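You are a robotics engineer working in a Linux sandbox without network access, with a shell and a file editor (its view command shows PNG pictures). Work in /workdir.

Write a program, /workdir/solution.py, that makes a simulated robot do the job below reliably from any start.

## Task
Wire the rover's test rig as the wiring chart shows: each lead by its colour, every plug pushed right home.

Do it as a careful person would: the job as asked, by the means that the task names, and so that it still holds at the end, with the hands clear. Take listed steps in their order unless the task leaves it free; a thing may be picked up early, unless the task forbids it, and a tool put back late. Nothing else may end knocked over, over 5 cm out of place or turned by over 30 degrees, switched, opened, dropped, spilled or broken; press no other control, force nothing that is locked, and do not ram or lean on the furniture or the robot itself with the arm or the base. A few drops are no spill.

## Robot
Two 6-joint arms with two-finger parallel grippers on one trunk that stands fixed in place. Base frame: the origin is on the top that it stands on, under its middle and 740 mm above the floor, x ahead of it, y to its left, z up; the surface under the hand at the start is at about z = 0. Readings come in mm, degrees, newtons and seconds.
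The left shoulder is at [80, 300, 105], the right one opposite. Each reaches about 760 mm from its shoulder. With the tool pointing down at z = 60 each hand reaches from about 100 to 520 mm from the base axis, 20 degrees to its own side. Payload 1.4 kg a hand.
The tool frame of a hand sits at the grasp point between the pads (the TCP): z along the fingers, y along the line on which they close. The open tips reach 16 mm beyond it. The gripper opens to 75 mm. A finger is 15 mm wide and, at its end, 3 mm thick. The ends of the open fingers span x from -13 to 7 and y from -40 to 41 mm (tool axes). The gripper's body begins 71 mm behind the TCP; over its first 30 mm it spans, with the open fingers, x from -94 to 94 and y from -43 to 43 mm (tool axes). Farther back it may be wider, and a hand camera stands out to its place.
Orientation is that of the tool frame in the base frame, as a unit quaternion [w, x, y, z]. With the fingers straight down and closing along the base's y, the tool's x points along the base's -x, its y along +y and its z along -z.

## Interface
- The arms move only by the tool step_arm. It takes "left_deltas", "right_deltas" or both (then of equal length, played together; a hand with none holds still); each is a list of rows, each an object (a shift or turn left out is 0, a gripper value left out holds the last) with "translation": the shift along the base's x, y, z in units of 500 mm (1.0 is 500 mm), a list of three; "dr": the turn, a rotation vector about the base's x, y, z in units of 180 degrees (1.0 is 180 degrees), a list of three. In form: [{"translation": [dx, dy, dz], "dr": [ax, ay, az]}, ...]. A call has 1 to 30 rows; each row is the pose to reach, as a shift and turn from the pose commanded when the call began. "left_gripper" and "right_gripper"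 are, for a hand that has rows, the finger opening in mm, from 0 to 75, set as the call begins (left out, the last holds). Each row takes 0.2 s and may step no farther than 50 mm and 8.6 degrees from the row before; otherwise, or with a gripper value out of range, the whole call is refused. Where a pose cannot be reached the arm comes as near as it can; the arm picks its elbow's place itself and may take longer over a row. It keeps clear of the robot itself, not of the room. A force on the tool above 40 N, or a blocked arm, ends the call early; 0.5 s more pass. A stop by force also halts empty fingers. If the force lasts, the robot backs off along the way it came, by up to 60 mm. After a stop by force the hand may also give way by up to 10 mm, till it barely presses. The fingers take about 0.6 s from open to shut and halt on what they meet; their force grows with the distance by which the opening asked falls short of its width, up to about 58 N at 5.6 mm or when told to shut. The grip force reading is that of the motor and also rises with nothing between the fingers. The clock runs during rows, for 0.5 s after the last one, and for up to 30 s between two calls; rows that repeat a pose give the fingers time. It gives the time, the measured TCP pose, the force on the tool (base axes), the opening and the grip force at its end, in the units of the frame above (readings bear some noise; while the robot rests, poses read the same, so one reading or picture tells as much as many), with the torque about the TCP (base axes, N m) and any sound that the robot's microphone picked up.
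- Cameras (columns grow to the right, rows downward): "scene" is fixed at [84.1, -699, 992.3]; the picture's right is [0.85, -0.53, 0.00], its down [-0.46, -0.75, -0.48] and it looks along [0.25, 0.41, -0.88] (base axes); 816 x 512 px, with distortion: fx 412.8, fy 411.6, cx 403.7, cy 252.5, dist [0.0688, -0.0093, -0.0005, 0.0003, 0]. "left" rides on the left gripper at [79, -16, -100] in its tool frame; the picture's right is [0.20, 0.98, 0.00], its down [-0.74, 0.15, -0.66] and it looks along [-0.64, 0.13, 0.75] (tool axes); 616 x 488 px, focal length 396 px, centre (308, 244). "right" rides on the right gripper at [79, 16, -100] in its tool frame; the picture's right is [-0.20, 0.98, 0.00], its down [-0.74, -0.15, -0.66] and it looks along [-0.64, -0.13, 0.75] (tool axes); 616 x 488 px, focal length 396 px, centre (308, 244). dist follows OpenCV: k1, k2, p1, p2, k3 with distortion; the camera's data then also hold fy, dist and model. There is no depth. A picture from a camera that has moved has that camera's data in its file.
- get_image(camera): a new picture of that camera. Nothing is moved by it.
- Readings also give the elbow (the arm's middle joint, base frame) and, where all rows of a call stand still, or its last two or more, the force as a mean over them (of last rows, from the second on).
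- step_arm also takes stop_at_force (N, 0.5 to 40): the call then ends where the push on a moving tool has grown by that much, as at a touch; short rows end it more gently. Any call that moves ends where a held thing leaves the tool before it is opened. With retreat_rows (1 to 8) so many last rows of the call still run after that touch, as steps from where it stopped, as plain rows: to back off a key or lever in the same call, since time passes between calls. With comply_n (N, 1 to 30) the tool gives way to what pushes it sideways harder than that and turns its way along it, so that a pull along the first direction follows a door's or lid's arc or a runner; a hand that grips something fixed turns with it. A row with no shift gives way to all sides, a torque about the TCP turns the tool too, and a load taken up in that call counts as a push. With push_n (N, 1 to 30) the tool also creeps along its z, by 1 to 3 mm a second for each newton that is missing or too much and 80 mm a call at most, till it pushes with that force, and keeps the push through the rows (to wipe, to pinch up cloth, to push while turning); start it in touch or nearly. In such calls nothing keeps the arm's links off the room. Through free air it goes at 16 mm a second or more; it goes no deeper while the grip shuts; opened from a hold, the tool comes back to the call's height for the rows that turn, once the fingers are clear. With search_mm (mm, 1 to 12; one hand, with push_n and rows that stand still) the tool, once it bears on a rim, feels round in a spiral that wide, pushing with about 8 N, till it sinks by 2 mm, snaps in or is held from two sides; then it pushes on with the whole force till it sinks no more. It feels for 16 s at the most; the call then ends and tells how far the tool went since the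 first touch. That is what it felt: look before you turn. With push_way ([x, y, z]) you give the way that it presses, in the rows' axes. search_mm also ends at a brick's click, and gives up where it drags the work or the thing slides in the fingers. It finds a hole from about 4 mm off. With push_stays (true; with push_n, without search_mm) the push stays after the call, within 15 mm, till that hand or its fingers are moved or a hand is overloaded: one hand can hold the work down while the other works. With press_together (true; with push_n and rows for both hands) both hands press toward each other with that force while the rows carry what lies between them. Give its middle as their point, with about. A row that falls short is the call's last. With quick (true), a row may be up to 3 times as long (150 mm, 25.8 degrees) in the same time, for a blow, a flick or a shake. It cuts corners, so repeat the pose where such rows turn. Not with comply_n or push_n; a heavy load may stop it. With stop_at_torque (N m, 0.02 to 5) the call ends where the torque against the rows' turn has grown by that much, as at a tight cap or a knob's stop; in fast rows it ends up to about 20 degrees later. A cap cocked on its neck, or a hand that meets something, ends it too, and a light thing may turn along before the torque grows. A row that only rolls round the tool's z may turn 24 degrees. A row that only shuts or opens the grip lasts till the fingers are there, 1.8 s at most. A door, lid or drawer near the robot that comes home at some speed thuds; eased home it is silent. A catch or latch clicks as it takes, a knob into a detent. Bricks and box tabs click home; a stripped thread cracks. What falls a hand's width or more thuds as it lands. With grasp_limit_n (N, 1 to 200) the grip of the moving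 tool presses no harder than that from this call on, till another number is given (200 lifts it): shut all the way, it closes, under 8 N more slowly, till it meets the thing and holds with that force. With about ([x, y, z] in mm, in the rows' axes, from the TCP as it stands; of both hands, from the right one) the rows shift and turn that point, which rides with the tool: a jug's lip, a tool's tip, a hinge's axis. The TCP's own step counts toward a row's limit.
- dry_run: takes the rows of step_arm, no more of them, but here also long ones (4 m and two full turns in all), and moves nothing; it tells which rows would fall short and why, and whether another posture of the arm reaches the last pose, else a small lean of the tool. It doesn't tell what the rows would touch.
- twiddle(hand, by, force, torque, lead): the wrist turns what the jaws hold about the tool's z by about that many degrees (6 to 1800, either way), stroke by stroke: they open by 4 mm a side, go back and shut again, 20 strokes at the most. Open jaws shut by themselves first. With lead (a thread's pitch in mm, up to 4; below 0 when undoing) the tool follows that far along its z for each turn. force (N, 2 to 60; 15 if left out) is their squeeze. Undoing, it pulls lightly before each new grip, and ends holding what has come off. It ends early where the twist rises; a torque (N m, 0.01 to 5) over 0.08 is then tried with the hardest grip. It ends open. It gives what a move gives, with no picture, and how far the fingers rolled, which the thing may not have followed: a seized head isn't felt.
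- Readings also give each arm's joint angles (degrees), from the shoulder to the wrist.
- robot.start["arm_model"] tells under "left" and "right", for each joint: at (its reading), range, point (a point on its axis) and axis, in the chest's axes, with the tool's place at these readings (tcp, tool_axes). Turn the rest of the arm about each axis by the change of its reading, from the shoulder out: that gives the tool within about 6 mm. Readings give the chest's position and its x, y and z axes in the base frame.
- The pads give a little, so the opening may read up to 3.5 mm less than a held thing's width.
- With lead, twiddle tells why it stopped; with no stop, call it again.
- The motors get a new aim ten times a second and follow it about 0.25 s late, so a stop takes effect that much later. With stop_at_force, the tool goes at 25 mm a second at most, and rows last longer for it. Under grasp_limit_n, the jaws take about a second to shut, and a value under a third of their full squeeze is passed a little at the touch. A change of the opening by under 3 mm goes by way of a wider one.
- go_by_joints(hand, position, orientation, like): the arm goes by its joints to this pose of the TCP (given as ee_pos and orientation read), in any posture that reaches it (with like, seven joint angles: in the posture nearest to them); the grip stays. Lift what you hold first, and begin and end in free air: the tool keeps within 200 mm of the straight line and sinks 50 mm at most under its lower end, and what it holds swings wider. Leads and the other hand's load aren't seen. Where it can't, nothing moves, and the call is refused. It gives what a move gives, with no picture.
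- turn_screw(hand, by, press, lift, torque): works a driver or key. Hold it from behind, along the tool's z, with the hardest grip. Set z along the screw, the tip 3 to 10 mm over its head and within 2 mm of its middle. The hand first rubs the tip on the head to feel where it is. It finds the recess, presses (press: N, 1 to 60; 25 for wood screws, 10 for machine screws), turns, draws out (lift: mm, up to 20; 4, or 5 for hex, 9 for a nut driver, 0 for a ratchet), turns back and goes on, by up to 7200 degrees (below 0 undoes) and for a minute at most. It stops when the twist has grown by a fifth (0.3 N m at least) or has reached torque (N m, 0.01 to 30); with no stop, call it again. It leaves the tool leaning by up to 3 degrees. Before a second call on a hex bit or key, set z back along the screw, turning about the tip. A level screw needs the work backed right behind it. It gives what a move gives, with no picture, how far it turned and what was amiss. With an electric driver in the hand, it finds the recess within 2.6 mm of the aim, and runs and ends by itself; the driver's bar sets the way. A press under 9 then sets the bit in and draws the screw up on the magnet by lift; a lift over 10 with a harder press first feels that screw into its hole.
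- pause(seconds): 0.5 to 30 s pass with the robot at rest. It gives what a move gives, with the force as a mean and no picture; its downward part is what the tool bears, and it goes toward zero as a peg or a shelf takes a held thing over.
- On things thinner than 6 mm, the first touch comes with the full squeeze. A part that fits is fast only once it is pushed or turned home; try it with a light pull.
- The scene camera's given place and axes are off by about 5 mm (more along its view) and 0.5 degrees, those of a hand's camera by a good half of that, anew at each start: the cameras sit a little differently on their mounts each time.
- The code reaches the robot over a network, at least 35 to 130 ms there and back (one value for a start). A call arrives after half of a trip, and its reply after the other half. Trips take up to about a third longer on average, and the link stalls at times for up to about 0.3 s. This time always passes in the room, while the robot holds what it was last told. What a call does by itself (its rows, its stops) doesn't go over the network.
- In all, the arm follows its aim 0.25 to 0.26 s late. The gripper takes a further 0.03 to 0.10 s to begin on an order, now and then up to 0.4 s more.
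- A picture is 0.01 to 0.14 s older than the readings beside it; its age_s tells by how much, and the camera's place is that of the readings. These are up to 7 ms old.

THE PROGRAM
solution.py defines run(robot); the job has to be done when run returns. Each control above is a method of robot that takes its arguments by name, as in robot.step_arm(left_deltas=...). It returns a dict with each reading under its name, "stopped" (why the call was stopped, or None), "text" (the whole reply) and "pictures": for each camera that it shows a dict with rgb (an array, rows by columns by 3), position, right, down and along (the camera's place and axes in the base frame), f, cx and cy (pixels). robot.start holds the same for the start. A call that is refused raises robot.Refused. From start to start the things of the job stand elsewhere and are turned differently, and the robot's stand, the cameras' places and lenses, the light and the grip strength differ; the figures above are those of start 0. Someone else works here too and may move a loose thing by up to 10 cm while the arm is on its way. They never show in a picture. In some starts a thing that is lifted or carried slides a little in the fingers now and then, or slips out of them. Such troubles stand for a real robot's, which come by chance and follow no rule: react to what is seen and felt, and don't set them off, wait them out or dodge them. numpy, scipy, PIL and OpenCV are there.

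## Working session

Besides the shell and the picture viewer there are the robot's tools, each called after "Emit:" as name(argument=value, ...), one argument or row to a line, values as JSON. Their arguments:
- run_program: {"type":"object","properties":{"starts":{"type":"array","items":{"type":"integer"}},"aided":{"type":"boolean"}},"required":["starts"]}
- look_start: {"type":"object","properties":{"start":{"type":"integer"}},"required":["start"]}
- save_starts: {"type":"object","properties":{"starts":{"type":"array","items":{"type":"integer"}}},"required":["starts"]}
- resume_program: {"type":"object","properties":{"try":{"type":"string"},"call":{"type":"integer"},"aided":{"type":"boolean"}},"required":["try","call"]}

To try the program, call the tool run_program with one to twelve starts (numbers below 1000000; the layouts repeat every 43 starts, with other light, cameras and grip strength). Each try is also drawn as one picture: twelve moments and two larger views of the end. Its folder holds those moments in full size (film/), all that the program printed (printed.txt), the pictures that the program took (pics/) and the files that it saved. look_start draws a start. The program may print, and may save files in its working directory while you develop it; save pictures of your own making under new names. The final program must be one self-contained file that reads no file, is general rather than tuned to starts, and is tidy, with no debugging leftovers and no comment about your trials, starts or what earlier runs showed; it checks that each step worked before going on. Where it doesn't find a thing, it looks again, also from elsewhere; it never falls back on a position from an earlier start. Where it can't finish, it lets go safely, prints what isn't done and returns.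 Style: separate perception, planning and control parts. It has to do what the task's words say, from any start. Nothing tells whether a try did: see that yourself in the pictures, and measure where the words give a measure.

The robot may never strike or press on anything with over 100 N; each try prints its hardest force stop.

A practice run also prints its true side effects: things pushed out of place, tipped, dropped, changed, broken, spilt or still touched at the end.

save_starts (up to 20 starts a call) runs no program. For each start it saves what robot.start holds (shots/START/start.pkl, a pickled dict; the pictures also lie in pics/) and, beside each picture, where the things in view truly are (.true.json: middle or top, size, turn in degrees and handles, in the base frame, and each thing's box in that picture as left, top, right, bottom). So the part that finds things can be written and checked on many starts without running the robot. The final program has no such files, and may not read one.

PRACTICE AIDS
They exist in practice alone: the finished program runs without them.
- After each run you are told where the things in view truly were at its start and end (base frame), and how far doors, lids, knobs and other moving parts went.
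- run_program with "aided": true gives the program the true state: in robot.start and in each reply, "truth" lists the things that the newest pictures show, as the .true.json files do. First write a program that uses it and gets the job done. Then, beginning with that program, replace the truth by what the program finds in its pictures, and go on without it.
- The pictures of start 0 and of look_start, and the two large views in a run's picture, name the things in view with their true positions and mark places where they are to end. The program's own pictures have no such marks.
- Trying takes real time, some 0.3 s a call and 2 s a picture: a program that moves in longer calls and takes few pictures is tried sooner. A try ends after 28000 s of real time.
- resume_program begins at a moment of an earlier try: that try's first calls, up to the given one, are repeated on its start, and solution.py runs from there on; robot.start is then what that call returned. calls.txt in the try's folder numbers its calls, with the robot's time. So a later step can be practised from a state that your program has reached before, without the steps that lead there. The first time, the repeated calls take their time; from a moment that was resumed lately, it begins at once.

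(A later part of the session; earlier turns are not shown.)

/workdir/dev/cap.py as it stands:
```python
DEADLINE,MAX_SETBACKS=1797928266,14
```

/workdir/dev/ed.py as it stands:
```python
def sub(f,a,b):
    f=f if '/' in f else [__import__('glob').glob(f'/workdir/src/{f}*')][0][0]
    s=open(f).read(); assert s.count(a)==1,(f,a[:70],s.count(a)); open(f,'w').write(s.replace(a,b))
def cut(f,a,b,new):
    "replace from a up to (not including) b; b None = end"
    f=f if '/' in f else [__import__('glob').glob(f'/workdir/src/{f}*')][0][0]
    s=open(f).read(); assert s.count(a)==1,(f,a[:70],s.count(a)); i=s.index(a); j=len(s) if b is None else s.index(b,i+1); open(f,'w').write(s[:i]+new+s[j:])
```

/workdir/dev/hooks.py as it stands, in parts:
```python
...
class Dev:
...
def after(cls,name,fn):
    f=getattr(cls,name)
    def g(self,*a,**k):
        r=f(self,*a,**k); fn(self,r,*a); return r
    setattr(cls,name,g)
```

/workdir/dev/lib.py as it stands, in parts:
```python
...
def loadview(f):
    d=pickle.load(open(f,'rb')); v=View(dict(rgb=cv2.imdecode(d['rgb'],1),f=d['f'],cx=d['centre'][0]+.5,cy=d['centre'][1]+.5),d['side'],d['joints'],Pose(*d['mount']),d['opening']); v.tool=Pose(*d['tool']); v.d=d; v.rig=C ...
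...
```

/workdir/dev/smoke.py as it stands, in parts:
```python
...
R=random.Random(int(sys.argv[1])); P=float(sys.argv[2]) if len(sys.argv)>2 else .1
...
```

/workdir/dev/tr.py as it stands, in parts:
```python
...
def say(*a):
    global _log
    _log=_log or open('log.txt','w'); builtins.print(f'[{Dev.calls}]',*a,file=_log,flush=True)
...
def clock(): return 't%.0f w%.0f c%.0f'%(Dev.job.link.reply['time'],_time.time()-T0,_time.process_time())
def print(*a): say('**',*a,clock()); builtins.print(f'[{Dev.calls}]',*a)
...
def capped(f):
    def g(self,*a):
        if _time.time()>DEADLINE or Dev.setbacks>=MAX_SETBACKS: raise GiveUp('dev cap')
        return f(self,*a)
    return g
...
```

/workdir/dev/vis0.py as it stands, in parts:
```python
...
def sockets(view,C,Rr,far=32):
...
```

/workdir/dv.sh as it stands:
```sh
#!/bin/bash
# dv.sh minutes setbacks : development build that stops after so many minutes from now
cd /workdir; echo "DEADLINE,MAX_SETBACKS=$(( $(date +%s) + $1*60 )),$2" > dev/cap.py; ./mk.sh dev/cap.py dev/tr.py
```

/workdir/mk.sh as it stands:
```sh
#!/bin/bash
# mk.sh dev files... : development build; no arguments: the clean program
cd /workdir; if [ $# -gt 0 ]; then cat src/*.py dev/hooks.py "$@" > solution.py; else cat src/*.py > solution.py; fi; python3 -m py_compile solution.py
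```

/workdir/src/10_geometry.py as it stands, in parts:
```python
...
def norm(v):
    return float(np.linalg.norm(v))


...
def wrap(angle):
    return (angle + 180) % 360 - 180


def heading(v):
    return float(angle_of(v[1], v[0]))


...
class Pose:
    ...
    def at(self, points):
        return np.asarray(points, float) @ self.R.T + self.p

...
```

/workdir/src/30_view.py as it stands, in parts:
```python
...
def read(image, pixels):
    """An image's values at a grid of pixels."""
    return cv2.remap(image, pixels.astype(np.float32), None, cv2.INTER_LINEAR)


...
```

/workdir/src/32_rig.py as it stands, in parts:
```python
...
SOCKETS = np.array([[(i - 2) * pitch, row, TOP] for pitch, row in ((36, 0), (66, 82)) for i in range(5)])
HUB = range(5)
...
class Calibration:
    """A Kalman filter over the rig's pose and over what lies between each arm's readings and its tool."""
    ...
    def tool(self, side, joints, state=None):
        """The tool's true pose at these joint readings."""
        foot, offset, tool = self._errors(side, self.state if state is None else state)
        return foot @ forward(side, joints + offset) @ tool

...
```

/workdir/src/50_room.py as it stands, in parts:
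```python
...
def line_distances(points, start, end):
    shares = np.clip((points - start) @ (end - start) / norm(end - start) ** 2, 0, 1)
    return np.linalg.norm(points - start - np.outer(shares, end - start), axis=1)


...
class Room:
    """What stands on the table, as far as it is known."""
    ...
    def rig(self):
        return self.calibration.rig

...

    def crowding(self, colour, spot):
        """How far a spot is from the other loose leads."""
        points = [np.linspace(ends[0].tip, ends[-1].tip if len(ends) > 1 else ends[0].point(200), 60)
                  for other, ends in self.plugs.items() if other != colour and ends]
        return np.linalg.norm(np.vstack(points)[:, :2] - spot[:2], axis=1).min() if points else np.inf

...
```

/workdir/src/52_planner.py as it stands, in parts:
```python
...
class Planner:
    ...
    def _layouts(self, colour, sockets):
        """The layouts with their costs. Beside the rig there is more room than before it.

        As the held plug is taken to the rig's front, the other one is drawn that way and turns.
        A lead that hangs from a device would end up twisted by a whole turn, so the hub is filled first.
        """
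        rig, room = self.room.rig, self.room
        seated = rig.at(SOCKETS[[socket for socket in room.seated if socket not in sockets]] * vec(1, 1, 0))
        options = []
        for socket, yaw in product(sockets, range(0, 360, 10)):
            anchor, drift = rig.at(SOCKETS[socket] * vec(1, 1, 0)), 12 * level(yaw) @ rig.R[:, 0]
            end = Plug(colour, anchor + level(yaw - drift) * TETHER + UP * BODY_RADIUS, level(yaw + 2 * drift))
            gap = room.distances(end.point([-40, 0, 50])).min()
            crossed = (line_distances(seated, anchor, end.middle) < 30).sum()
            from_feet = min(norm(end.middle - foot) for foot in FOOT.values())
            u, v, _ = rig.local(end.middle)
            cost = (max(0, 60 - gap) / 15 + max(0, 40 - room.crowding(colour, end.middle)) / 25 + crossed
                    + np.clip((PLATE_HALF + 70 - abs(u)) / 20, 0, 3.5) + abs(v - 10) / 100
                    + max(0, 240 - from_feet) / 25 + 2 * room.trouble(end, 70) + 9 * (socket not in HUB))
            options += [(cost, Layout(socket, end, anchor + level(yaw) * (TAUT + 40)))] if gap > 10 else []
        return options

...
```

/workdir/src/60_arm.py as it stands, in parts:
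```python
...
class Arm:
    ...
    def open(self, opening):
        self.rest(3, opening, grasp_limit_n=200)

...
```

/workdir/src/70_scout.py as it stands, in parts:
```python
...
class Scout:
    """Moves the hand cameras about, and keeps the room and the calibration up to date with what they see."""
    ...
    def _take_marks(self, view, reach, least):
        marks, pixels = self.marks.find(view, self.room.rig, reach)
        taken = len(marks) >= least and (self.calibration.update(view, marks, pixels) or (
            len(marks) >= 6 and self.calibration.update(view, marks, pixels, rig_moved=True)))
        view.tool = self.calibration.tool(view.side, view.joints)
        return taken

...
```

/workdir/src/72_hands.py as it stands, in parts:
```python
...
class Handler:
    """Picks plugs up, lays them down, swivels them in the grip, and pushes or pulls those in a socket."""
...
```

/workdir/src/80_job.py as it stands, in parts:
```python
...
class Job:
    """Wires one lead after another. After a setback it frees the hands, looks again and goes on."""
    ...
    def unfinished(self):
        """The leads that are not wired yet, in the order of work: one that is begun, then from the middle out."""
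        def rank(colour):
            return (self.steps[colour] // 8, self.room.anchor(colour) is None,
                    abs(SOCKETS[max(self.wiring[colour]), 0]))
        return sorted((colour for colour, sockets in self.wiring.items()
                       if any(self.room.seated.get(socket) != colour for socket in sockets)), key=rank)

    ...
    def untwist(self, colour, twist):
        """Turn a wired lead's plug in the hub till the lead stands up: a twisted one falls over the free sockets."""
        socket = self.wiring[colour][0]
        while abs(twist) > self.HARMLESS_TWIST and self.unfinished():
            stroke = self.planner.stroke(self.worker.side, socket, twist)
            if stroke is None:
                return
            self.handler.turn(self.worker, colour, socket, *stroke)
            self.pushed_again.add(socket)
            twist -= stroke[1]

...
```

```bash
cd /workdir; cat > /tmp/e3.py <<'E'
exec(open('/workdir/dev/ed.py').read())
sub('52',''' + 9 * (socket not in HUB))''',''' + twisted * (socket not in HUB))''')
sub('52','''        seated = rig.at(SOCKETS[[socket for''','''        twisted = 8 if room.free_near(sockets) else 1.5
        seated = rig.at(SOCKETS[[socket for''')
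sub('50','''    def crowding(self''','''    def free_near(self, sockets):
        """Whether a lead in these sockets could fall over another socket that is still free."""
        free = [i for i in range(len(SOCKETS)) if i not in self.seated and i not in sockets]
        return bool((line_distances(SOCKETS[free], SOCKETS[sockets[0]], SOCKETS[sockets[-1]]) < 100).any())

    def crowding(self''')
sub('50','norm(end - start) ** 2, 0, 1)','max(norm(end - start), 1) ** 2, 0, 1)')
sub('80','self.HARMLESS_TWIST and self.unfinished():','self.HARMLESS_TWIST and self.room.free_near(self.wiring[colour]):')
E
python3 /tmp/e3.py; cat >> dev/tr.py <<'E'
def lead_truth(col):
    p=[t for t in Dev.truth if t['name']==col+' jack plug' and 50<t['centre'][2]<58]; l=[t for t in Dev.truth if t['name']==col+' patch lead']
    tw=wrap(p[0]['yaw']+p[1]['yaw']-2*heading(np.subtract(p[0]['centre'],p[1]['centre']))) if len(p)==2 else np.nan
    return 'twist %.0f yaws %s z %s'%(tw,[t['yaw'] for t in p],l and (l[0]['centre'][2],l[0]['top_z']))
def heights(): return ' '.join('%s%.0f'%(t['name'][0],t['centre'][2]) for t in Dev.truth if t['name'].endswith('patch lead') and t['centre'][2]>25)
after(Planner,'twist',lambda s,r,a,*k: say('TWIST',s.room.seated[a],'%.0f'%r,lead_truth(s.room.seated[a]),'|',heights()))
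_turn=Handler.turn
def turn(s,arm,col,k,axes,angle):
    b=s.room.rig; r=_turn(s,arm,col,k,axes,angle); say('TURN',col,angle,lead_truth(col),'|',heights(),'rig moved',(s.room.rig.p-b.p)[:2],'%.1f'%wrap(heading(s.room.rig.R[:,0])-heading(b.R[:,0])),clock()); return r
Handler.turn=turn
Job.reseat=capped(Job.reseat)
E
./mk.sh; python3 dev/lint.py; cat dev/smoke.py | head -40; OMP_NUM_THREADS=1 timeout 500 python3 dev/smoke.py 1 0.05 2>&1 | tail -12
```

```text
undefined set()
unused []
attrs {'as_matrix', 'from_matrix', 'default_rng', 'from_quat', 'as_rotvec', 'Refused', 'multivariate_normal'}
long [] 2447
# smoke.py seed : runs solution.py against a fake robot with random outcomes, to catch exceptions
import sys,os,pickle,random,numpy as np,glob
os.makedirs('/tmp/smoke',exist_ok=True); src=open('/workdir/solution.py').read(); start=pickle.load(open('/workdir/shots/0/start.pkl','rb')); os.chdir('/tmp/smoke')
G={'__name__':'sol'}; import types; m=types.ModuleType('sol'); sys.modules['sol']=m; G=m.__dict__
head,_,tail=src.partition('# ---------------------------------------------------------------- development hooks')
exec(compile(head,'solution.py','exec'),G); globals().update({k:v for k,v in G.items() if not k.startswith('__')})
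R=random.Random(int(sys.argv[1])); P=float(sys.argv[2]) if len(sys.argv)>2 else .1
class Fake:
    class Refused(Exception): pass
    def __init__(s):
        s.start=start; s.pose={k:tool_reading(start,k) for k in SIDES}; s.w=dict(left=75,right=75); s.f=0; s.t=0
        s.mount={k:s.pose[k].inverse()@camera_reading(start['pictures'][k]) for k in SIDES}
    def reply(s,text=''):
        d=dict(time=s.t,text=text,stopped='force' if R.random()<P/60 and s.t>9 else None)
        for k in SIDES:
            x,y,z,w=Rotation.from_matrix(s.pose[k].R).as_quat(); d.update({k+'_ee_pos':list(s.pose[k].p),k+'_orientation':[w,x,y,z],k+'_gripper_width':s.w[k],k+'_finger_force':s.f,k+'_contact_force':[0,0,0]})
        return d
    def go_by_joints(s,**a): return s.reply()
    def step_arm(s,**a):
        for k in SIDES:
            if k+'_deltas' in a:
                r=a[k+'_deltas'][-1]; s.t+=.5+.2*len(a[k+'_deltas']); s.pose[k]=Pose(s.pose[k].p+np.array(r['translation'])*500,rot(np.array(r['dr'])*180)@s.pose[k].R)
                if k+'_gripper' in a: s.w[k]=a[k+'_gripper'] or (11 if R.random()>P/2 else 0)
        s.f=5 if a.get('grasp_limit_n')==1 else s.f
        return s.reply(R.choice(['heard: snap']*10+['']*10+['heard: pop']*(R.random()<.02)))
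    def get_image(s,camera):
        c=s.pose[camera]@s.mount[camera]; return dict(text='',pictures={camera:dict(start['pictures'][camera],position=c.p,right=c.R[:,0],down=c.R[:,1],along=c.R[:,2])})
LEADS=dict(green=((201,-521),(507,-543)),red=((360,-459),(650,-558)),white=((306,152),(610,119)),yellow=((135,84),(429,170)),blue=((301,274),(606,262)))
def find_plugs(view,colour,is_open,tethered):
    job=JOB[0]; is_open(vec(300,0,6))
    if R.random()<P: return []
    if tethered:
        e=job.layouts[colour].free_end; return [Plug(colour,e.middle,level(e.yaw+(R.random()<P*2)*R.choice([-120,120])),.8)]
    if job.room.plugs[colour]: return job.room.plugs[colour]
    a,b=[vec(*p,6) for p in LEADS[colour]]; return [Plug(colour,a,unit(a-b),.8),Plug(colour,b,unit(b-a),.8)]
JOB=[]; ji=Job.__init__
def init(s,r): JOB.append(s); ji(s,r)
Job.__init__=init
def take(s,view,reach,least):
    s.calibration.guess_rig(Pose(vec(260,-190,0),rot_z(-80))); return R.random()>P
Trying again: the fingers did not close on the yellow plug alone.
Trying again: the yellow plug sits badly in the fingers.
Trying again: the fingers did not close on the white plug alone.
Trying again: the red plug sits badly in the fingers.
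Trying again: the right arm was stopped: force.
Every lead is wired as the chart shows.
END 2081.899999999996
```

```bash
cd /workdir; cat > /tmp/t1.py <<'E'
exec(open('/workdir/dev/lib.py').read())
for f in sorted(glob.glob('/workdir/runs/044_start1/views/*.pkl')):
    v=loadview(f)
    if 'find_rig' not in v.d['who']: continue
    cal=Calibration(); cal.state=v.d['state'].copy(); room=Room(cal); sc=Scout({},room,None); v.tool=cal.tool(v.side,v.joints)
    print(f[-8:],v.side,[sc._take_marks(v,w,6) for w in (150,35,8)],cal.state[:3],[(t['centre'],t['yaw']) for t in v.d['truth'] if t['name']=='test rig'])
E
OMP_NUM_THREADS=1 python3 /tmp/t1.py
```

```text
0009.pkl right [False, False, False] [ 268.45 -202.8   -90.  ] [([337.0, 172.0, 22.0], -108.0)]
0012.pkl left [True, True, True] [ 296.15  196.65 -106.04] [([337.0, 172.0, 22.0], -108.0)]
0015.pkl right [False, False, False] [ 333.95 -276.03  -90.  ] [([337.0, 172.0, 22.0], -108.0)]
0018.pkl left [False, False, False] [333.95 276.03 -90.  ] [([337.0, 172.0, 22.0], -108.0)]
0021.pkl right [False, False, False] [230.34 -97.   -90.  ] [([337.0, 172.0, 22.0], -108.0)]
0024.pkl left [False, False, False] [230.34  97.   -90.  ] [([337.0, 172.0, 22.0], -108.0)]
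0027.pkl right [False, False, False] [ 209.54 -230.27  -90.  ] [([337.0, 172.0, 22.0], -108.0)]
0030.pkl left [True, True, True] [ 296.87  198.42 -105.45] [([337.0, 172.0, 22.0], -108.0)]
0033.pkl right [False, False, False] [ 350.12 -132.5   -90.  ] [([337.0, 172.0, 22.0], -108.0)]
0036.pkl left [False, False, False] [350.12 132.5  -90.  ] [([337.0, 172.0, 22.0], -108.0)]
0039.pkl right [False, False, False] [ 290.22 -383.79  -90.  ] [([337.0, 172.0, 22.0], -108.0)]
0042.pkl left [False, False, False] [290.22 383.79 -90.  ] [([337.0, 172.0, 22.0], -108.0)]
```

```bash
cd /workdir; python3 -c "
import pickle;R=pickle.load(open('dev/rigs.pkl','rb'));R[1]=(283,192,-107);pickle.dump(R,open('dev/rigs.pkl','wb'))"; OMP_NUM_THREADS=1 timeout 500 python3 dev/p2.py 1 28 6 15 19; ./dv.sh 75 9
```

```text
1 l foot -38,-245 y0 T-171/-120.0 (-272,5) t28  | g3 T187/120.0 (235,19) t28  | w2 T37/None (182,-84) t28  | r5 T350/80.0 (-321,17) t28  | b4 T12/None (271,19) t28 
28 l foot -32,-218 y0 T-165/-120.0 (-270,27) t28  | g3 T193/120.0 (236,-3) t28  | w2 T33/None (187,-71) t28  | r5 T346/80.0 (-316,5) t28  | b4 T18/None (272,-3) t28 
6 l foot -163,-185 y0 T-157/-120.0 (-265,52) t28  | g3 T190/120.0 (236,8) t28  | w2 T40/None (177,-92) t28  | r5 T353/80.0 (-324,27) t28  | b4 T15/None (272,8) t28 
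15 l foot -183,-124 y0 T-130/-80.0 (-220,135) t28  | g3 T194/110.0 (236,-6) t28  | w2 T44/None (171,-104) t28  | r5 T367/80.0 (-332,76) t28  | b4 T19/None (272,-6) t28 
19 r foot 194,-147 y0 T-171/-110.0 (-272,5) t28  | g3 T-25/None (-122,-122) t28  | w2 T-196/-100.0 (-176,-95) t28  | r5 T341/80.0 (-308,-13) t28  | b4 T-10/None (250,92) t28 
```

Emit:
run_program(
  starts=[1,6,13,15,16,19,21,22,28,37,9,29],
  aided=true,
)

```text
start 1: the program ran to its end; ended at 2367 s after 1596 calls; force stops 0; side effects: none; picture: runs/046_start1/film.png
truly, at the start (base frame, mm): yellow patch lead middle [280.0, 660.0, 4.0]; yellow jack plug middle [129.0, 680.0, 6.0], turned -101.0 degrees; yellow jack plug middle [432.0, 648.0, 6.0], turned -101.0 degrees; red patch lead middle [410.0, -141.0, 3.0]; red jack plug middle [258.0, -153.0, 6.0], turned -86.0 degrees; red jack plug middle [563.0, -130.0, 6.0], turned -86.0 degrees; white patch lead middle [305.0, 664.0, 3.0]; white jack plug middle [165.0, 724.0, 6.0], turned -105.0 degrees; white jack plug middle [442.0, 598.0, 6.0], turned -110.0 degrees; green patch lead middle [483.0, -250.0, 3.0]; green jack plug middle [631.0, -213.0, 6.0], turned -76.0 degrees; blue patch lead middle [466.0, 541.0, 3.0]; blue jack plug middle [319.0, 585.0, 6.0], turned -106.0 degrees; blue jack plug middle [613.0, 499.0, 6.0], turned -106.0 degrees
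truly, at the end (base frame, mm): yellow patch lead middle [247.0, 212.0, 104.0]; yellow jack plug middle [210.0, 256.0, 52.0], turned -97.0 degrees; yellow jack plug middle [260.0, 159.0, 51.0], turned -71.0 degrees; red patch lead middle [238.0, 253.0, 88.0]; red jack plug middle [309.0, 282.0, 51.0], turned 80.0 degrees; red jack plug middle [197.0, 222.0, 51.0], turned -103.0 degrees; white patch lead middle [221.0, 160.0, 68.0]; white jack plug middle [184.0, 189.0, 51.0], turned 107.0 degrees; white jack plug middle [236.0, 97.0, 51.0], turned -111.0 degrees; green patch lead middle [184.0, 80.0, 29.0]; green jack plug middle [208.0, -36.0, 9.0], turned 0.0 degrees; green jack plug middle [277.0, 173.0, 46.0], turned -77.0 degrees; blue patch lead middle [166.0, 84.0, 104.0]; blue jack plug middle [157.0, 122.0, 51.0], turned -154.0 degrees; blue jack plug middle [212.0, 36.0, 51.0], turned -107.0 degrees; test rig middle [240.0, 167.0, 22.0], turned -111.0 degrees
[352] Trying again: socket RANGE SENSOR could not be made out.
[370] Trying again: the green plug has left socket D.
[399] Trying again: neither arm reaches the green lead.
[425] Trying again: neither arm reaches the green lead.
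[494] Trying again: the green lead was not found.
[521] Trying again: neither arm reaches the green lead.
[1332] Trying again: the blue plug lies out of reach.
[1340] Trying again: the blue plug lies out of reach.
[1592] Not done, since dev cap. Still to be wired: green.

start 6: the program ran to its end; ended at 1987 s after 1290 calls; force stops 0; side effects: none; picture: runs/046_start6/film.png
truly, at the start (base frame, mm): yellow patch lead middle [259.0, 650.0, 3.0]; yellow jack plug middle [106.0, 655.0, 6.0], turned -91.0 degrees; yellow jack plug middle [412.0, 647.0, 6.0], turned -91.0 degrees; red patch lead middle [257.0, -160.0, 3.0]; red jack plug middle [109.0, -168.0, 6.0], turned -72.0 degrees; red jack plug middle [397.0, -212.0, 6.0], turned -120.0 degrees; white patch lead middle [418.0, 490.0, 3.0]; white jack plug middle [275.0, 543.0, 6.0], turned -110.0 degrees; white jack plug middle [562.0, 438.0, 6.0], turned -110.0 degrees; green patch lead middle [294.0, -208.0, 5.0]; green jack plug middle [412.0, -117.0, 6.0], turned -48.0 degrees; blue patch lead middle [412.0, 665.0, 3.0]; blue jack plug middle [268.0, 717.0, 6.0], turned -110.0 degrees; blue jack plug middle [556.0, 614.0, 6.0], turned -110.0 degrees
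truly, at the end (base frame, mm): yellow patch lead middle [284.0, 185.0, 67.0]; yellow jack plug middle [340.0, 169.0, 51.0], turned 80.0 degrees; yellow jack plug middle [249.0, 229.0, 51.0], turned 141.0 degrees; red patch lead middle [275.0, 248.0, 54.0]; red jack plug middle [253.0, 193.0, 54.0], turned 111.0 degrees; red jack plug middle [321.0, 300.0, 51.0], turned -96.0 degrees; white patch lead middle [292.0, 112.0, 57.0]; white jack plug middle [349.0, 104.0, 51.0], turned 142.0 degrees; white jack plug middle [259.0, 158.0, 51.0], turned -47.0 degrees; green patch lead middle [293.0, 191.0, 61.0]; green jack plug middle [331.0, 235.0, 51.0], turned 19.0 degrees; green jack plug middle [264.0, 122.0, 52.0], turned 61.0 degrees; blue patch lead middle [321.0, 83.0, 69.0]; blue jack plug middle [358.0, 39.0, 51.0], turned 139.0 degrees; blue jack plug middle [269.0, 87.0, 51.0], turned -90.0 degrees; test rig middle [318.0, 166.0, 22.0], turned -82.0 degrees
[500] Trying again: the left arm was stopped: out of reach.
[1289] Not done, since dev cap. Still to be wired: none.

start 13: the program ran to its end; ended at 1754 s after 1199 calls; force stops 0; side effects: none; picture: runs/046_start13/film.png
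truly, at the start (base frame, mm): yellow patch lead middle [409.0, 130.0, 3.0]; yellow jack plug middle [256.0, 136.0, 6.0], turned -92.0 degrees; yellow jack plug middle [562.0, 125.0, 6.0], turned -92.0 degrees; red patch lead middle [510.0, -523.0, 3.0]; red jack plug middle [369.0, -463.0, 6.0], turned -113.0 degrees; red jack plug middle [650.0, -584.0, 6.0], turned -113.0 degrees; white patch lead middle [351.0, 118.0, 3.0]; white jack plug middle [209.0, 177.0, 6.0], turned -112.0 degrees; white jack plug middle [493.0, 61.0, 6.0], turned -112.0 degrees; green patch lead middle [422.0, -650.0, 3.0]; green jack plug middle [275.0, -607.0, 6.0], turned -106.0 degrees; green jack plug middle [569.0, -692.0, 6.0], turned -106.0 degrees; blue patch lead middle [474.0, 192.0, 3.0]; blue jack plug middle [619.0, 240.0, 6.0], turned -72.0 degrees; test rig middle [337.0, -192.0, 22.0], turned -76.0 degrees; wiring chart middle [605.0, -244.0, 133.0], turned -91.0 degrees
truly, at the end (base frame, mm): yellow patch lead middle [281.0, -183.0, 67.0]; yellow jack plug middle [262.0, -136.0, 51.0], turned -41.0 degrees; yellow jack plug middle [359.0, -187.0, 51.0], turned -57.0 degrees; red patch lead middle [293.0, -139.0, 80.0]; red jack plug middle [270.0, -171.0, 51.0], turned 74.0 degrees; red jack plug middle [328.0, -59.0, 51.0], turned -62.0 degrees; white patch lead middle [321.0, -220.0, 121.0]; white jack plug middle [374.0, -251.0, 51.0], turned 90.0 degrees; white jack plug middle [279.0, -206.0, 51.0], turned 110.0 degrees; green patch lead middle [295.0, -202.0, 91.0]; green jack plug middle [343.0, -123.0, 52.0], turned 62.0 degrees; green jack plug middle [287.0, -241.0, 51.0], turned 105.0 degrees; blue patch lead middle [328.0, -315.0, 126.0]; blue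 jack plug middle [296.0, -276.0, 51.0], turned 93.0 degrees; blue jack plug middle [390.0, -315.0, 51.0], turned -105.0 degrees; test rig middle [337.0, -192.0, 22.0], turned -76.0 degrees
[1198] Every lead is wired as the chart shows.

start 15: the program ran to its end; ended at 1950 s after 1283 calls; force stops 0; side effects: none; picture: runs/046_start15/film.png
truly, at the start (base frame, mm): yellow patch lead middle [283.0, 640.0, 3.0]; yellow jack plug middle [143.0, 703.0, 6.0], turned -114.0 degrees; yellow jack plug middle [423.0, 578.0, 6.0], turned -114.0 degrees; red patch lead middle [324.0, -182.0, 3.0]; red jack plug middle [172.0, -166.0, 6.0], turned -96.0 degrees; red jack plug middle [476.0, -199.0, 6.0], turned -96.0 degrees; white patch lead middle [278.0, 496.0, 3.0]; white jack plug middle [126.0, 515.0, 6.0], turned -97.0 degrees; white jack plug middle [430.0, 478.0, 6.0], turned -97.0 degrees; green patch lead middle [308.0, -295.0, 3.0]; green jack plug middle [461.0, -308.0, 6.0], turned -95.0 degrees; blue patch lead middle [395.0, 684.0, 3.0]; blue jack plug middle [244.0, 659.0, 10.0], turned -80.0 degrees; blue jack plug middle [546.0, 709.0, 6.0], turned -80.0 degrees
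truly, at the end (base frame, mm): yellow patch lead middle [267.0, 240.0, 64.0]; yellow jack plug middle [219.0, 239.0, 51.0], turned 27.0 degrees; yellow jack plug middle [321.0, 201.0, 51.0], turned -50.0 degrees; red patch lead middle [231.0, 250.0, 71.0]; red jack plug middle [232.0, 205.0, 51.0], turned 45.0 degrees; white patch lead middle [301.0, 139.0, 98.0]; white jack plug middle [245.0, 172.0, 51.0], turned 172.0 degrees; white jack plug middle [345.0, 139.0, 51.0], turned -132.0 degrees; green patch lead middle [263.0, 202.0, 69.0]; green jack plug middle [298.0, 263.0, 51.0], turned -21.0 degrees; green jack plug middle [258.0, 138.0, 51.0], turned 153.0 degrees; blue patch lead middle [295.0, 62.0, 104.0]; blue jack plug middle [368.0, 78.0, 51.0], turned -7.0 degrees; blue jack plug middle [270.0, 105.0, 51.0], turned -43.0 degrees; test rig middle [301.0, 193.0, 22.0], turned -69.0 degrees; wiring chart middle [581.0, 204.0, 133.0], turned -93.0 degrees
[650] Trying again: the white plug sits badly in the fingers.
[1084] Trying again: the blue plug is not where it was seen.
[1282] Every lead is wired as the chart shows.

start 16: the program ran to its end; ended at 2178 s after 1502 calls; force stops 1, the hardest at 40 N; side effects: none; picture: runs/046_start16/film.png
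truly, at the start (base frame, mm): yellow patch lead middle [516.0, 140.0, 3.0]; yellow jack plug middle [363.0, 148.0, 6.0], turned -93.0 degrees; red patch lead middle [334.0, -512.0, 3.0]; red jack plug middle [184.0, -542.0, 6.0], turned -79.0 degrees; red jack plug middle [485.0, -484.0, 6.0], turned -79.0 degrees; white patch lead middle [300.0, 259.0, 3.0]; white jack plug middle [444.0, 311.0, 6.0], turned -70.0 degrees; green patch lead middle [282.0, -675.0, 3.0]; green jack plug middle [129.0, -685.0, 6.0], turned -86.0 degrees; green jack plug middle [434.0, -664.0, 6.0], turned -86.0 degrees; blue patch lead middle [349.0, 205.0, 3.0]; blue jack plug middle [495.0, 161.0, 6.0], turned -103.0 degrees; test rig middle [325.0, -205.0, 22.0], turned -102.0 degrees; wiring chart middle [624.0, -223.0, 133.0], turned -90.0 degrees
truly, at the end (base frame, mm): yellow patch lead middle [326.0, -158.0, 69.0]; yellow jack plug middle [281.0, -122.0, 51.0], turned -40.0 degrees; yellow jack plug middle [347.0, -209.0, 51.0], turned -61.0 degrees; red patch lead middle [308.0, -127.0, 77.0]; red jack plug middle [374.0, -80.0, 51.0], turned 88.0 degrees; red jack plug middle [274.0, -157.0, 51.0], turned -111.0 degrees; white patch lead middle [308.0, -232.0, 92.0]; white jack plug middle [267.0, -193.0, 53.0], turned -123.0 degrees; white jack plug middle [333.0, -274.0, 51.0], turned -115.0 degrees; green patch lead middle [293.0, -177.0, 68.0]; green jack plug middle [259.0, -227.0, 51.0], turned -96.0 degrees; green jack plug middle [360.0, -144.0, 51.0], turned -95.0 degrees; blue patch lead middle [251.0, -309.0, 107.0]; blue jack plug middle [252.0, -263.0, 51.0], turned 61.0 degrees; blue jack plug middle [320.0, -338.0, 51.0], turned 165.0 degrees; test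 rig middle [325.0, -205.0, 22.0], turned -102.0 degrees
[274] Trying again: the green plug sits badly in the fingers.
[487] Trying again: the white plug lies out of reach.
[803] Trying again: the fingers did not close on the red plug alone.
[976] Trying again: the blue plug is not where it was seen.
[1208] Trying again: the right arm was stopped: stopped in row 2 (right hand): the force on the tool passed its limit at 40 N (the readings are from after the stop); the commanded pose is now the measured one.
[1501] Not done, since dev cap. Still to be wired: none.

start 19: the program ran to its end; ended at 1616 s after 1129 calls; force stops 0; side effects: none; picture: runs/046_start19/film.png
truly, at the start (base frame, mm): yellow patch lead middle [260.0, 173.0, 4.0]; yellow jack plug middle [111.0, 172.0, 6.0], turned -96.0 degrees; yellow jack plug middle [396.0, 232.0, 6.0], turned -53.0 degrees; red patch lead middle [305.0, -507.0, 3.0]; red jack plug middle [163.0, -564.0, 6.0], turned -68.0 degrees; red jack plug middle [447.0, -451.0, 6.0], turned -68.0 degrees; white patch lead middle [343.0, 153.0, 3.0]; white jack plug middle [197.0, 199.0, 6.0], turned -107.0 degrees; white jack plug middle [490.0, 110.0, 6.0], turned -104.0 degrees; green patch lead middle [245.0, -682.0, 3.0]; green jack plug middle [93.0, -661.0, 6.0], turned -98.0 degrees; green jack plug middle [397.0, -702.0, 6.0], turned -98.0 degrees; blue patch lead middle [437.0, 277.0, 3.0]; blue jack plug middle [285.0, 295.0, 6.0], turned -96.0 degrees; blue jack plug middle [589.0, 261.0, 6.0], turned -96.0 degrees; test rig middle [315.0, -175.0, 22.0], turned -107.0 degrees
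truly, at the end (base frame, mm): yellow patch lead middle [286.0, -138.0, 68.0]; yellow jack plug middle [336.0, -181.0, 51.0], turned 138.0 degrees; yellow jack plug middle [278.0, -89.0, 51.0], turned 103.0 degrees; red patch lead middle [300.0, -108.0, 79.0]; red jack plug middle [374.0, -54.0, 51.0], turned -111.0 degrees; white patch lead middle [273.0, -209.0, 84.0]; white jack plug middle [258.0, -158.0, 51.0], turned -121.0 degrees; white jack plug middle [318.0, -244.0, 51.0], turned -85.0 degrees; green patch lead middle [290.0, -137.0, 69.0]; green jack plug middle [355.0, -118.0, 51.0], turned 26.0 degrees; green jack plug middle [247.0, -192.0, 51.0], turned -59.0 degrees; blue patch lead middle [244.0, -278.0, 123.0]; blue jack plug middle [237.0, -227.0, 51.0], turned 96.0 degrees; blue jack plug middle [299.0, -308.0, 51.0], turned -169.0 degrees; test rig middle [315.0, -175.0, 22.0], turned -107.0 degrees; wiring chart middle [616.0, -218.0, 133.0], turned -92.0 degrees
[1128] Every lead is wired as the chart shows.

start 21: the program ran to its end; ended at 2061 s after 1332 calls; force stops 0; side effects: none; picture: runs/046_start21/film.png
truly, at the start (base frame, mm): yellow patch lead middle [287.0, 194.0, 3.0]; yellow jack plug middle [440.0, 198.0, 6.0], turned -89.0 degrees; red patch lead middle [211.0, -483.0, 3.0]; red jack plug middle [62.0, -518.0, 6.0], turned -77.0 degrees; red jack plug middle [360.0, -448.0, 6.0], turned -77.0 degrees; white patch lead middle [361.0, 143.0, 3.0]; white jack plug middle [208.0, 136.0, 6.0], turned -87.0 degrees; white jack plug middle [513.0, 151.0, 6.0], turned -87.0 degrees; green patch lead middle [348.0, -529.0, 3.0]; green jack plug middle [195.0, -545.0, 6.0], turned -84.0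 degrees; green jack plug middle [500.0, -513.0, 6.0], turned -84.0 degrees; blue patch lead middle [274.0, 231.0, 3.0]; blue jack plug middle [121.0, 227.0, 6.0], turned -88.0 degrees; blue jack plug middle [427.0, 236.0, 6.0], turned -88.0 degrees; wiring chart middle [542.0, -194.0, 133.0], turned -83.0 degrees; test rig middle [262.0, -135.0, 22.0], turned -74.0 degrees
truly, at the end (base frame, mm): yellow patch lead middle [232.0, -116.0, 68.0]; yellow jack plug middle [185.0, -82.0, 51.0], turned -58.0 degrees; yellow jack plug middle [283.0, -129.0, 51.0], turned 1.0 degrees; red patch lead middle [225.0, -85.0, 83.0]; red jack plug middle [248.0, -2.0, 51.0], turned 115.0 degrees; red jack plug middle [195.0, -117.0, 51.0], turned 40.0 degrees; white patch lead middle [241.0, -160.0, 63.0]; white jack plug middle [301.0, -193.0, 51.0], turned 120.0 degrees; white jack plug middle [204.0, -151.0, 51.0], turned -41.0 degrees; green patch lead middle [217.0, -115.0, 73.0]; green jack plug middle [266.0, -66.0, 51.0], turned 103.0 degrees; green jack plug middle [214.0, -186.0, 51.0], turned 107.0 degrees; blue patch lead middle [241.0, -252.0, 100.0]; blue jack plug middle [319.0, -257.0, 51.0], turned -8.0 degrees; blue jack plug middle [223.0, -221.0, 51.0], turned -104.0 degrees; wiring chart middle [542.0, -194.0, 133.0], turned -83.0 degrees
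[1331] Every lead is wired as the chart shows.

start 22: the program ran to its end; ended at 1983 s after 1337 calls; force stops 0; side effects: none; picture: runs/046_start22/film.png
truly, at the start (base frame, mm): yellow patch lead middle [424.0, 128.0, 3.0]; yellow jack plug middle [273.0, 152.0, 6.0], turned -99.0 degrees; yellow jack plug middle [575.0, 105.0, 6.0], turned -99.0 degrees; red patch lead middle [472.0, -536.0, 3.0]; red jack plug middle [320.0, -549.0, 6.0], turned -85.0 degrees; red jack plug middle [625.0, -525.0, 6.0], turned -85.0 degrees; white patch lead middle [318.0, 168.0, 3.0]; white jack plug middle [165.0, 170.0, 6.0], turned -90.0 degrees; white jack plug middle [471.0, 168.0, 6.0], turned -90.0 degrees; green patch lead middle [314.0, -703.0, 3.0]; green jack plug middle [167.0, -747.0, 6.0], turned -73.0 degrees; green jack plug middle [460.0, -658.0, 6.0], turned -73.0 degrees; blue patch lead middle [451.0, 194.0, 3.0]; blue jack plug middle [298.0, 192.0, 6.0], turned -89.0 degrees; blue jack plug middle [604.0, 198.0, 6.0], turned -89.0 degrees; test rig middle [369.0, -174.0, 22.0], turned -93.0 degrees
truly, at the end (base frame, mm): yellow patch lead middle [302.0, -122.0, 65.0]; yellow jack plug middle [340.0, -143.0, 54.0], turned -23.0 degrees; yellow jack plug middle [253.0, -78.0, 51.0], turned 167.0 degrees; red patch lead middle [238.0, -38.0, 35.0]; red jack plug middle [160.0, -34.0, 6.0], turned -17.0 degrees; red jack plug middle [330.0, -12.0, 51.0], turned -129.0 degrees; white patch lead middle [288.0, -200.0, 88.0]; white jack plug middle [259.0, -150.0, 51.0], turned -100.0 degrees; white jack plug middle [345.0, -209.0, 51.0], turned -62.0 degrees; green patch lead middle [278.0, -124.0, 81.0]; green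 jack plug middle [261.0, -186.0, 51.0], turned -104.0 degrees; green jack plug middle [335.0, -78.0, 51.0], turned -56.0 degrees; blue patch lead middle [262.0, -294.0, 55.0]; blue jack plug middle [264.0, -222.0, 51.0], turned 85.0 degrees; test rig middle [318.0, -145.0, 22.0], turned -85.0 degrees; wiring chart middle [618.0, -176.0, 133.0], turned -88.0 degrees
[260] Trying again: the yellow plug has left socket A.
[1008] Trying again: the red plug slipped out of the fingers.
[1035] Trying again: the fingers did not close on the red plug alone.
[1239] Trying again: the red plug slipped out of the fingers.
[1333] Not done, since dev cap. Still to be wired: blue, red.

start 28: the program ran to its end; ended at 1962 s after 1227 calls; force stops 0; side effects: none; picture: runs/046_start28/film.png
truly, at the start (base frame, mm): yellow patch lead middle [271.0, 530.0, 3.0]; yellow jack plug middle [118.0, 529.0, 6.0], turned -89.0 degrees; yellow jack plug middle [424.0, 533.0, 6.0], turned -89.0 degrees; red patch lead middle [406.0, -106.0, 3.0]; red jack plug middle [254.0, -94.0, 6.0], turned -95.0 degrees; red jack plug middle [559.0, -119.0, 6.0], turned -95.0 degrees; white patch lead middle [464.0, 601.0, 3.0]; white jack plug middle [311.0, 585.0, 6.0], turned -84.0 degrees; white jack plug middle [616.0, 618.0, 6.0], turned -84.0 degrees; green patch lead middle [508.0, -257.0, 3.0]; green jack plug middle [363.0, -306.0, 6.0], turned -71.0 degrees; green jack plug middle [653.0, -206.0, 6.0], turned -71.0 degrees; blue patch lead middle [269.0, 694.0, 3.0]; blue jack plug middle [122.0, 652.0, 6.0], turned -74.0 degrees; blue jack plug middle [416.0, 738.0, 6.0], turned -74.0 degrees; test rig middle [327.0, 216.0, 22.0], turned -101.0 degrees
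truly, at the end (base frame, mm): yellow patch lead middle [214.0, 269.0, 93.0]; yellow jack plug middle [268.0, 216.0, 52.0], turned 73.0 degrees; yellow jack plug middle [168.0, 260.0, 52.0], turned -172.0 degrees; red patch lead middle [197.0, 409.0, 42.0]; red jack plug middle [227.0, 342.0, 52.0], turned -45.0 degrees; white patch lead middle [229.0, 146.0, 121.0]; white jack plug middle [288.0, 153.0, 51.0], turned 69.0 degrees; white jack plug middle [190.0, 191.0, 51.0], turned -21.0 degrees; green patch lead middle [209.0, 216.0, 78.0]; green jack plug middle [201.0, 157.0, 51.0], turned -99.0 degrees; green jack plug middle [247.0, 279.0, 51.0], turned -94.0 degrees; blue patch lead middle [269.0, 694.0, 3.0]; blue jack plug middle [122.0, 652.0, 6.0], turned -74.0 degrees; blue jack plug middle [416.0, 738.0, 6.0], turned -74.0 degrees; test rig middle [247.0, 210.0, 22.0], turned -72.0 degrees; wiring chart middle [599.0, 168.0, 133.0], turned -90.0 degrees
[538] Trying again: the left arm was stopped: out of reach.
[554] Trying again: the left arm was stopped: out of reach.
[570] Trying again: the left arm was stopped: out of reach.
[865] Trying again: socket B could not be made out.
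[968] Trying again: the red plug sits badly in the fingers.
[1046] Trying again: the red plug sits badly in the fingers.
[1143] Trying again: the red plug sits badly in the fingers.
[1165] Trying again: socket LEFT MOTOR could not be made out.
[1212] Trying again: the red plug sits badly in the fingers.
[1226] Not done, since dev cap. Still to be wired: blue, red.

start 37: the program ran to its end; ended at 1616 s after 1081 calls; force stops 0; side effects: none; picture: runs/046_start37/film.png
truly, at the start (base frame, mm): yellow patch lead middle [275.0, 122.0, 3.0]; yellow jack plug middle [122.0, 120.0, 6.0], turned -89.0 degrees; yellow jack plug middle [428.0, 126.0, 6.0], turned -89.0 degrees; red patch lead middle [295.0, -601.0, 3.0]; red jack plug middle [142.0, -605.0, 6.0], turned -88.0 degrees; red jack plug middle [448.0, -597.0, 6.0], turned -88.0 degrees; white patch lead middle [364.0, 192.0, 3.0]; white jack plug middle [212.0, 194.0, 6.0], turned -94.0 degrees; white jack plug middle [512.0, 224.0, 6.0], turned -69.0 degrees; green patch lead middle [427.0, -697.0, 3.0]; green jack plug middle [274.0, -705.0, 6.0], turned -87.0 degrees; green jack plug middle [579.0, -688.0, 6.0], turned -87.0 degrees; blue patch lead middle [507.0, 164.0, 3.0]; blue jack plug middle [355.0, 145.0, 6.0], turned -82.0 degrees; blue jack plug middle [659.0, 185.0, 6.0], turned -83.0 degrees; test rig middle [298.0, -178.0, 22.0], turned -65.0 degrees
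truly, at the end (base frame, mm): yellow patch lead middle [270.0, -129.0, 68.0]; yellow jack plug middle [318.0, -169.0, 51.0], turned 156.0 degrees; yellow jack plug middle [213.0, -139.0, 51.0], turned 172.0 degrees; red patch lead middle [244.0, -134.0, 82.0]; red jack plug middle [229.0, -171.0, 51.0], turned 105.0 degrees; red jack plug middle [262.0, -49.0, 51.0], turned -67.0 degrees; white patch lead middle [281.0, -234.0, 102.0]; white jack plug middle [244.0, -204.0, 51.0], turned 106.0 degrees; white jack plug middle [347.0, -228.0, 51.0], turned -108.0 degrees; green patch lead middle [256.0, -165.0, 72.0]; green jack plug middle [260.0, -236.0, 51.0], turned -81.0 degrees; green jack plug middle [290.0, -109.0, 51.0], turned -55.0 degrees; blue patch lead middle [312.0, -308.0, 118.0]; blue jack plug middle [375.0, -288.0, 51.0], turned 87.0 degrees; blue jack plug middle [275.0, -269.0, 51.0], turned -71.0 degrees; test rig middle [298.0, -178.0, 22.0], turned -65.0 degrees
[1080] Every lead is wired as the chart shows.

start 9: the program ran to its end; ended at 1825 s after 1208 calls; force stops 0; side effects: none; picture: runs/046_start9/film.png
truly, at the start (base frame, mm): yellow patch lead middle [507.0, 136.0, 3.0]; yellow jack plug middle [361.0, 184.0, 6.0], turned -108.0 degrees; red patch lead middle [411.0, -562.0, 3.0]; red jack plug middle [265.0, -607.0, 6.0], turned -73.0 degrees; red jack plug middle [558.0, -519.0, 6.0], turned -73.0 degrees; white patch lead middle [323.0, 129.0, 3.0]; white jack plug middle [170.0, 133.0, 6.0], turned -91.0 degrees; white jack plug middle [476.0, 127.0, 6.0], turned -91.0 degrees; green patch lead middle [328.0, -633.0, 3.0]; green jack plug middle [182.0, -677.0, 6.0], turned -73.0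 degrees; green jack plug middle [475.0, -588.0, 6.0], turned -73.0 degrees; blue patch lead middle [273.0, 231.0, 3.0]; blue jack plug middle [123.0, 205.0, 6.0], turned -80.0 degrees; blue jack plug middle [424.0, 257.0, 6.0], turned -80.0 degrees; test rig middle [331.0, -187.0, 22.0], turned -110.0 degrees; wiring chart middle [604.0, -183.0, 133.0], turned -89.0 degrees
truly, at the end (base frame, mm): yellow patch lead middle [284.0, -225.0, 76.0]; yellow jack plug middle [278.0, -170.0, 51.0], turned -127.0 degrees; yellow jack plug middle [336.0, -258.0, 51.0], turned -33.0 degrees; red patch lead middle [411.0, -562.0, 3.0]; red jack plug middle [265.0, -607.0, 6.0], turned -73.0 degrees; red jack plug middle [558.0, -519.0, 6.0], turned -73.0 degrees; white patch lead middle [181.0, -223.0, 83.0]; white jack plug middle [256.0, -238.0, 51.0], turned 152.0 degrees; white jack plug middle [199.0, -210.0, 9.0], turned 84.0 degrees; green patch lead middle [164.0, -293.0, 15.0]; green jack plug middle [194.0, -402.0, 6.0], turned 50.0 degrees; green jack plug middle [254.0, -276.0, 27.0], turned -129.0 degrees; blue patch lead middle [273.0, 231.0, 3.0]; blue jack plug middle [123.0, 205.0, 6.0], turned -80.0 degrees; test rig middle [335.0, -188.0, 22.0], turned -108.0 degrees; wiring chart middle [604.0, -183.0, 133.0], turned -89.0 degrees
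[691] Trying again: the green plug has left socket D.
[738] Trying again: neither arm reaches the green lead.
[742] Trying again: neither arm reaches the green lead.
[746] Trying again: neither arm reaches the green lead.
[814] Trying again: the green lead was not found.
[860] Trying again: neither arm reaches the green lead.
[864] Trying again: neither arm reaches the green lead.
[994] Trying again: the white plug would not go into socket C.
[1199] Trying again: the white plug would not go into socket LIGHT STRIP.
[1207] Not done, since dev cap. Still to be wired: white, red, blue, green.

start 29: the program ran to its end; ended at 1708 s after 1161 calls; force stops 0; side effects: none; picture: runs/046_start29/film.png
truly, at the start (base frame, mm): yellow patch lead middle [257.0, 610.0, 3.0]; yellow jack plug middle [114.0, 664.0, 6.0], turned -110.0 degrees; yellow jack plug middle [401.0, 557.0, 6.0], turned -111.0 degrees; red patch lead middle [297.0, -229.0, 3.0]; red jack plug middle [149.0, -266.0, 6.0], turned -76.0 degrees; red jack plug middle [446.0, -193.0, 6.0], turned -76.0 degrees; white patch lead middle [437.0, 547.0, 3.0]; white jack plug middle [294.0, 491.0, 6.0], turned -68.0 degrees; white jack plug middle [578.0, 606.0, 6.0], turned -65.0 degrees; green patch lead middle [420.0, -154.0, 3.0]; green jack plug middle [269.0, -132.0, 6.0], turned -98.0 degrees; green jack plug middle [572.0, -174.0, 6.0], turned -98.0 degrees; blue patch lead middle [340.0, 574.0, 3.0]; blue jack plug middle [187.0, 566.0, 6.0], turned -88.0 degrees; blue jack plug middle [492.0, 592.0, 6.0], turned -80.0 degrees
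truly, at the end (base frame, mm): yellow patch lead middle [295.0, 200.0, 73.0]; yellow jack plug middle [265.0, 254.0, 51.0], turned -63.0 degrees; yellow jack plug middle [352.0, 187.0, 51.0], turned -10.0 degrees; red patch lead middle [295.0, 247.0, 66.0]; red jack plug middle [268.0, 218.0, 51.0], turned 116.0 degrees; red jack plug middle [343.0, 319.0, 51.0], turned -95.0 degrees; white patch lead middle [294.0, 143.0, 68.0]; white jack plug middle [356.0, 121.0, 51.0], turned 34.0 degrees; white jack plug middle [270.0, 182.0, 51.0], turned -28.0 degrees; green patch lead middle [296.0, 207.0, 71.0]; green jack plug middle [273.0, 146.0, 51.0], turned -111.0 degrees; green jack plug middle [348.0, 253.0, 51.0], turned -163.0 degrees; blue patch lead middle [301.0, 56.0, 119.0]; blue jack plug middle [275.0, 110.0, 51.0], turned -4.0 degrees; blue jack plug middle [361.0, 56.0, 51.0], turned 11.0 degrees; test rig middle [330.0, 186.0, 22.0], turned -86.0 degrees
[835] Trying again: the red plug sits badly in the fingers.
[990] Trying again: the blue plug slipped out of the fingers.
[1160] Every lead is wired as the chart shows.
```

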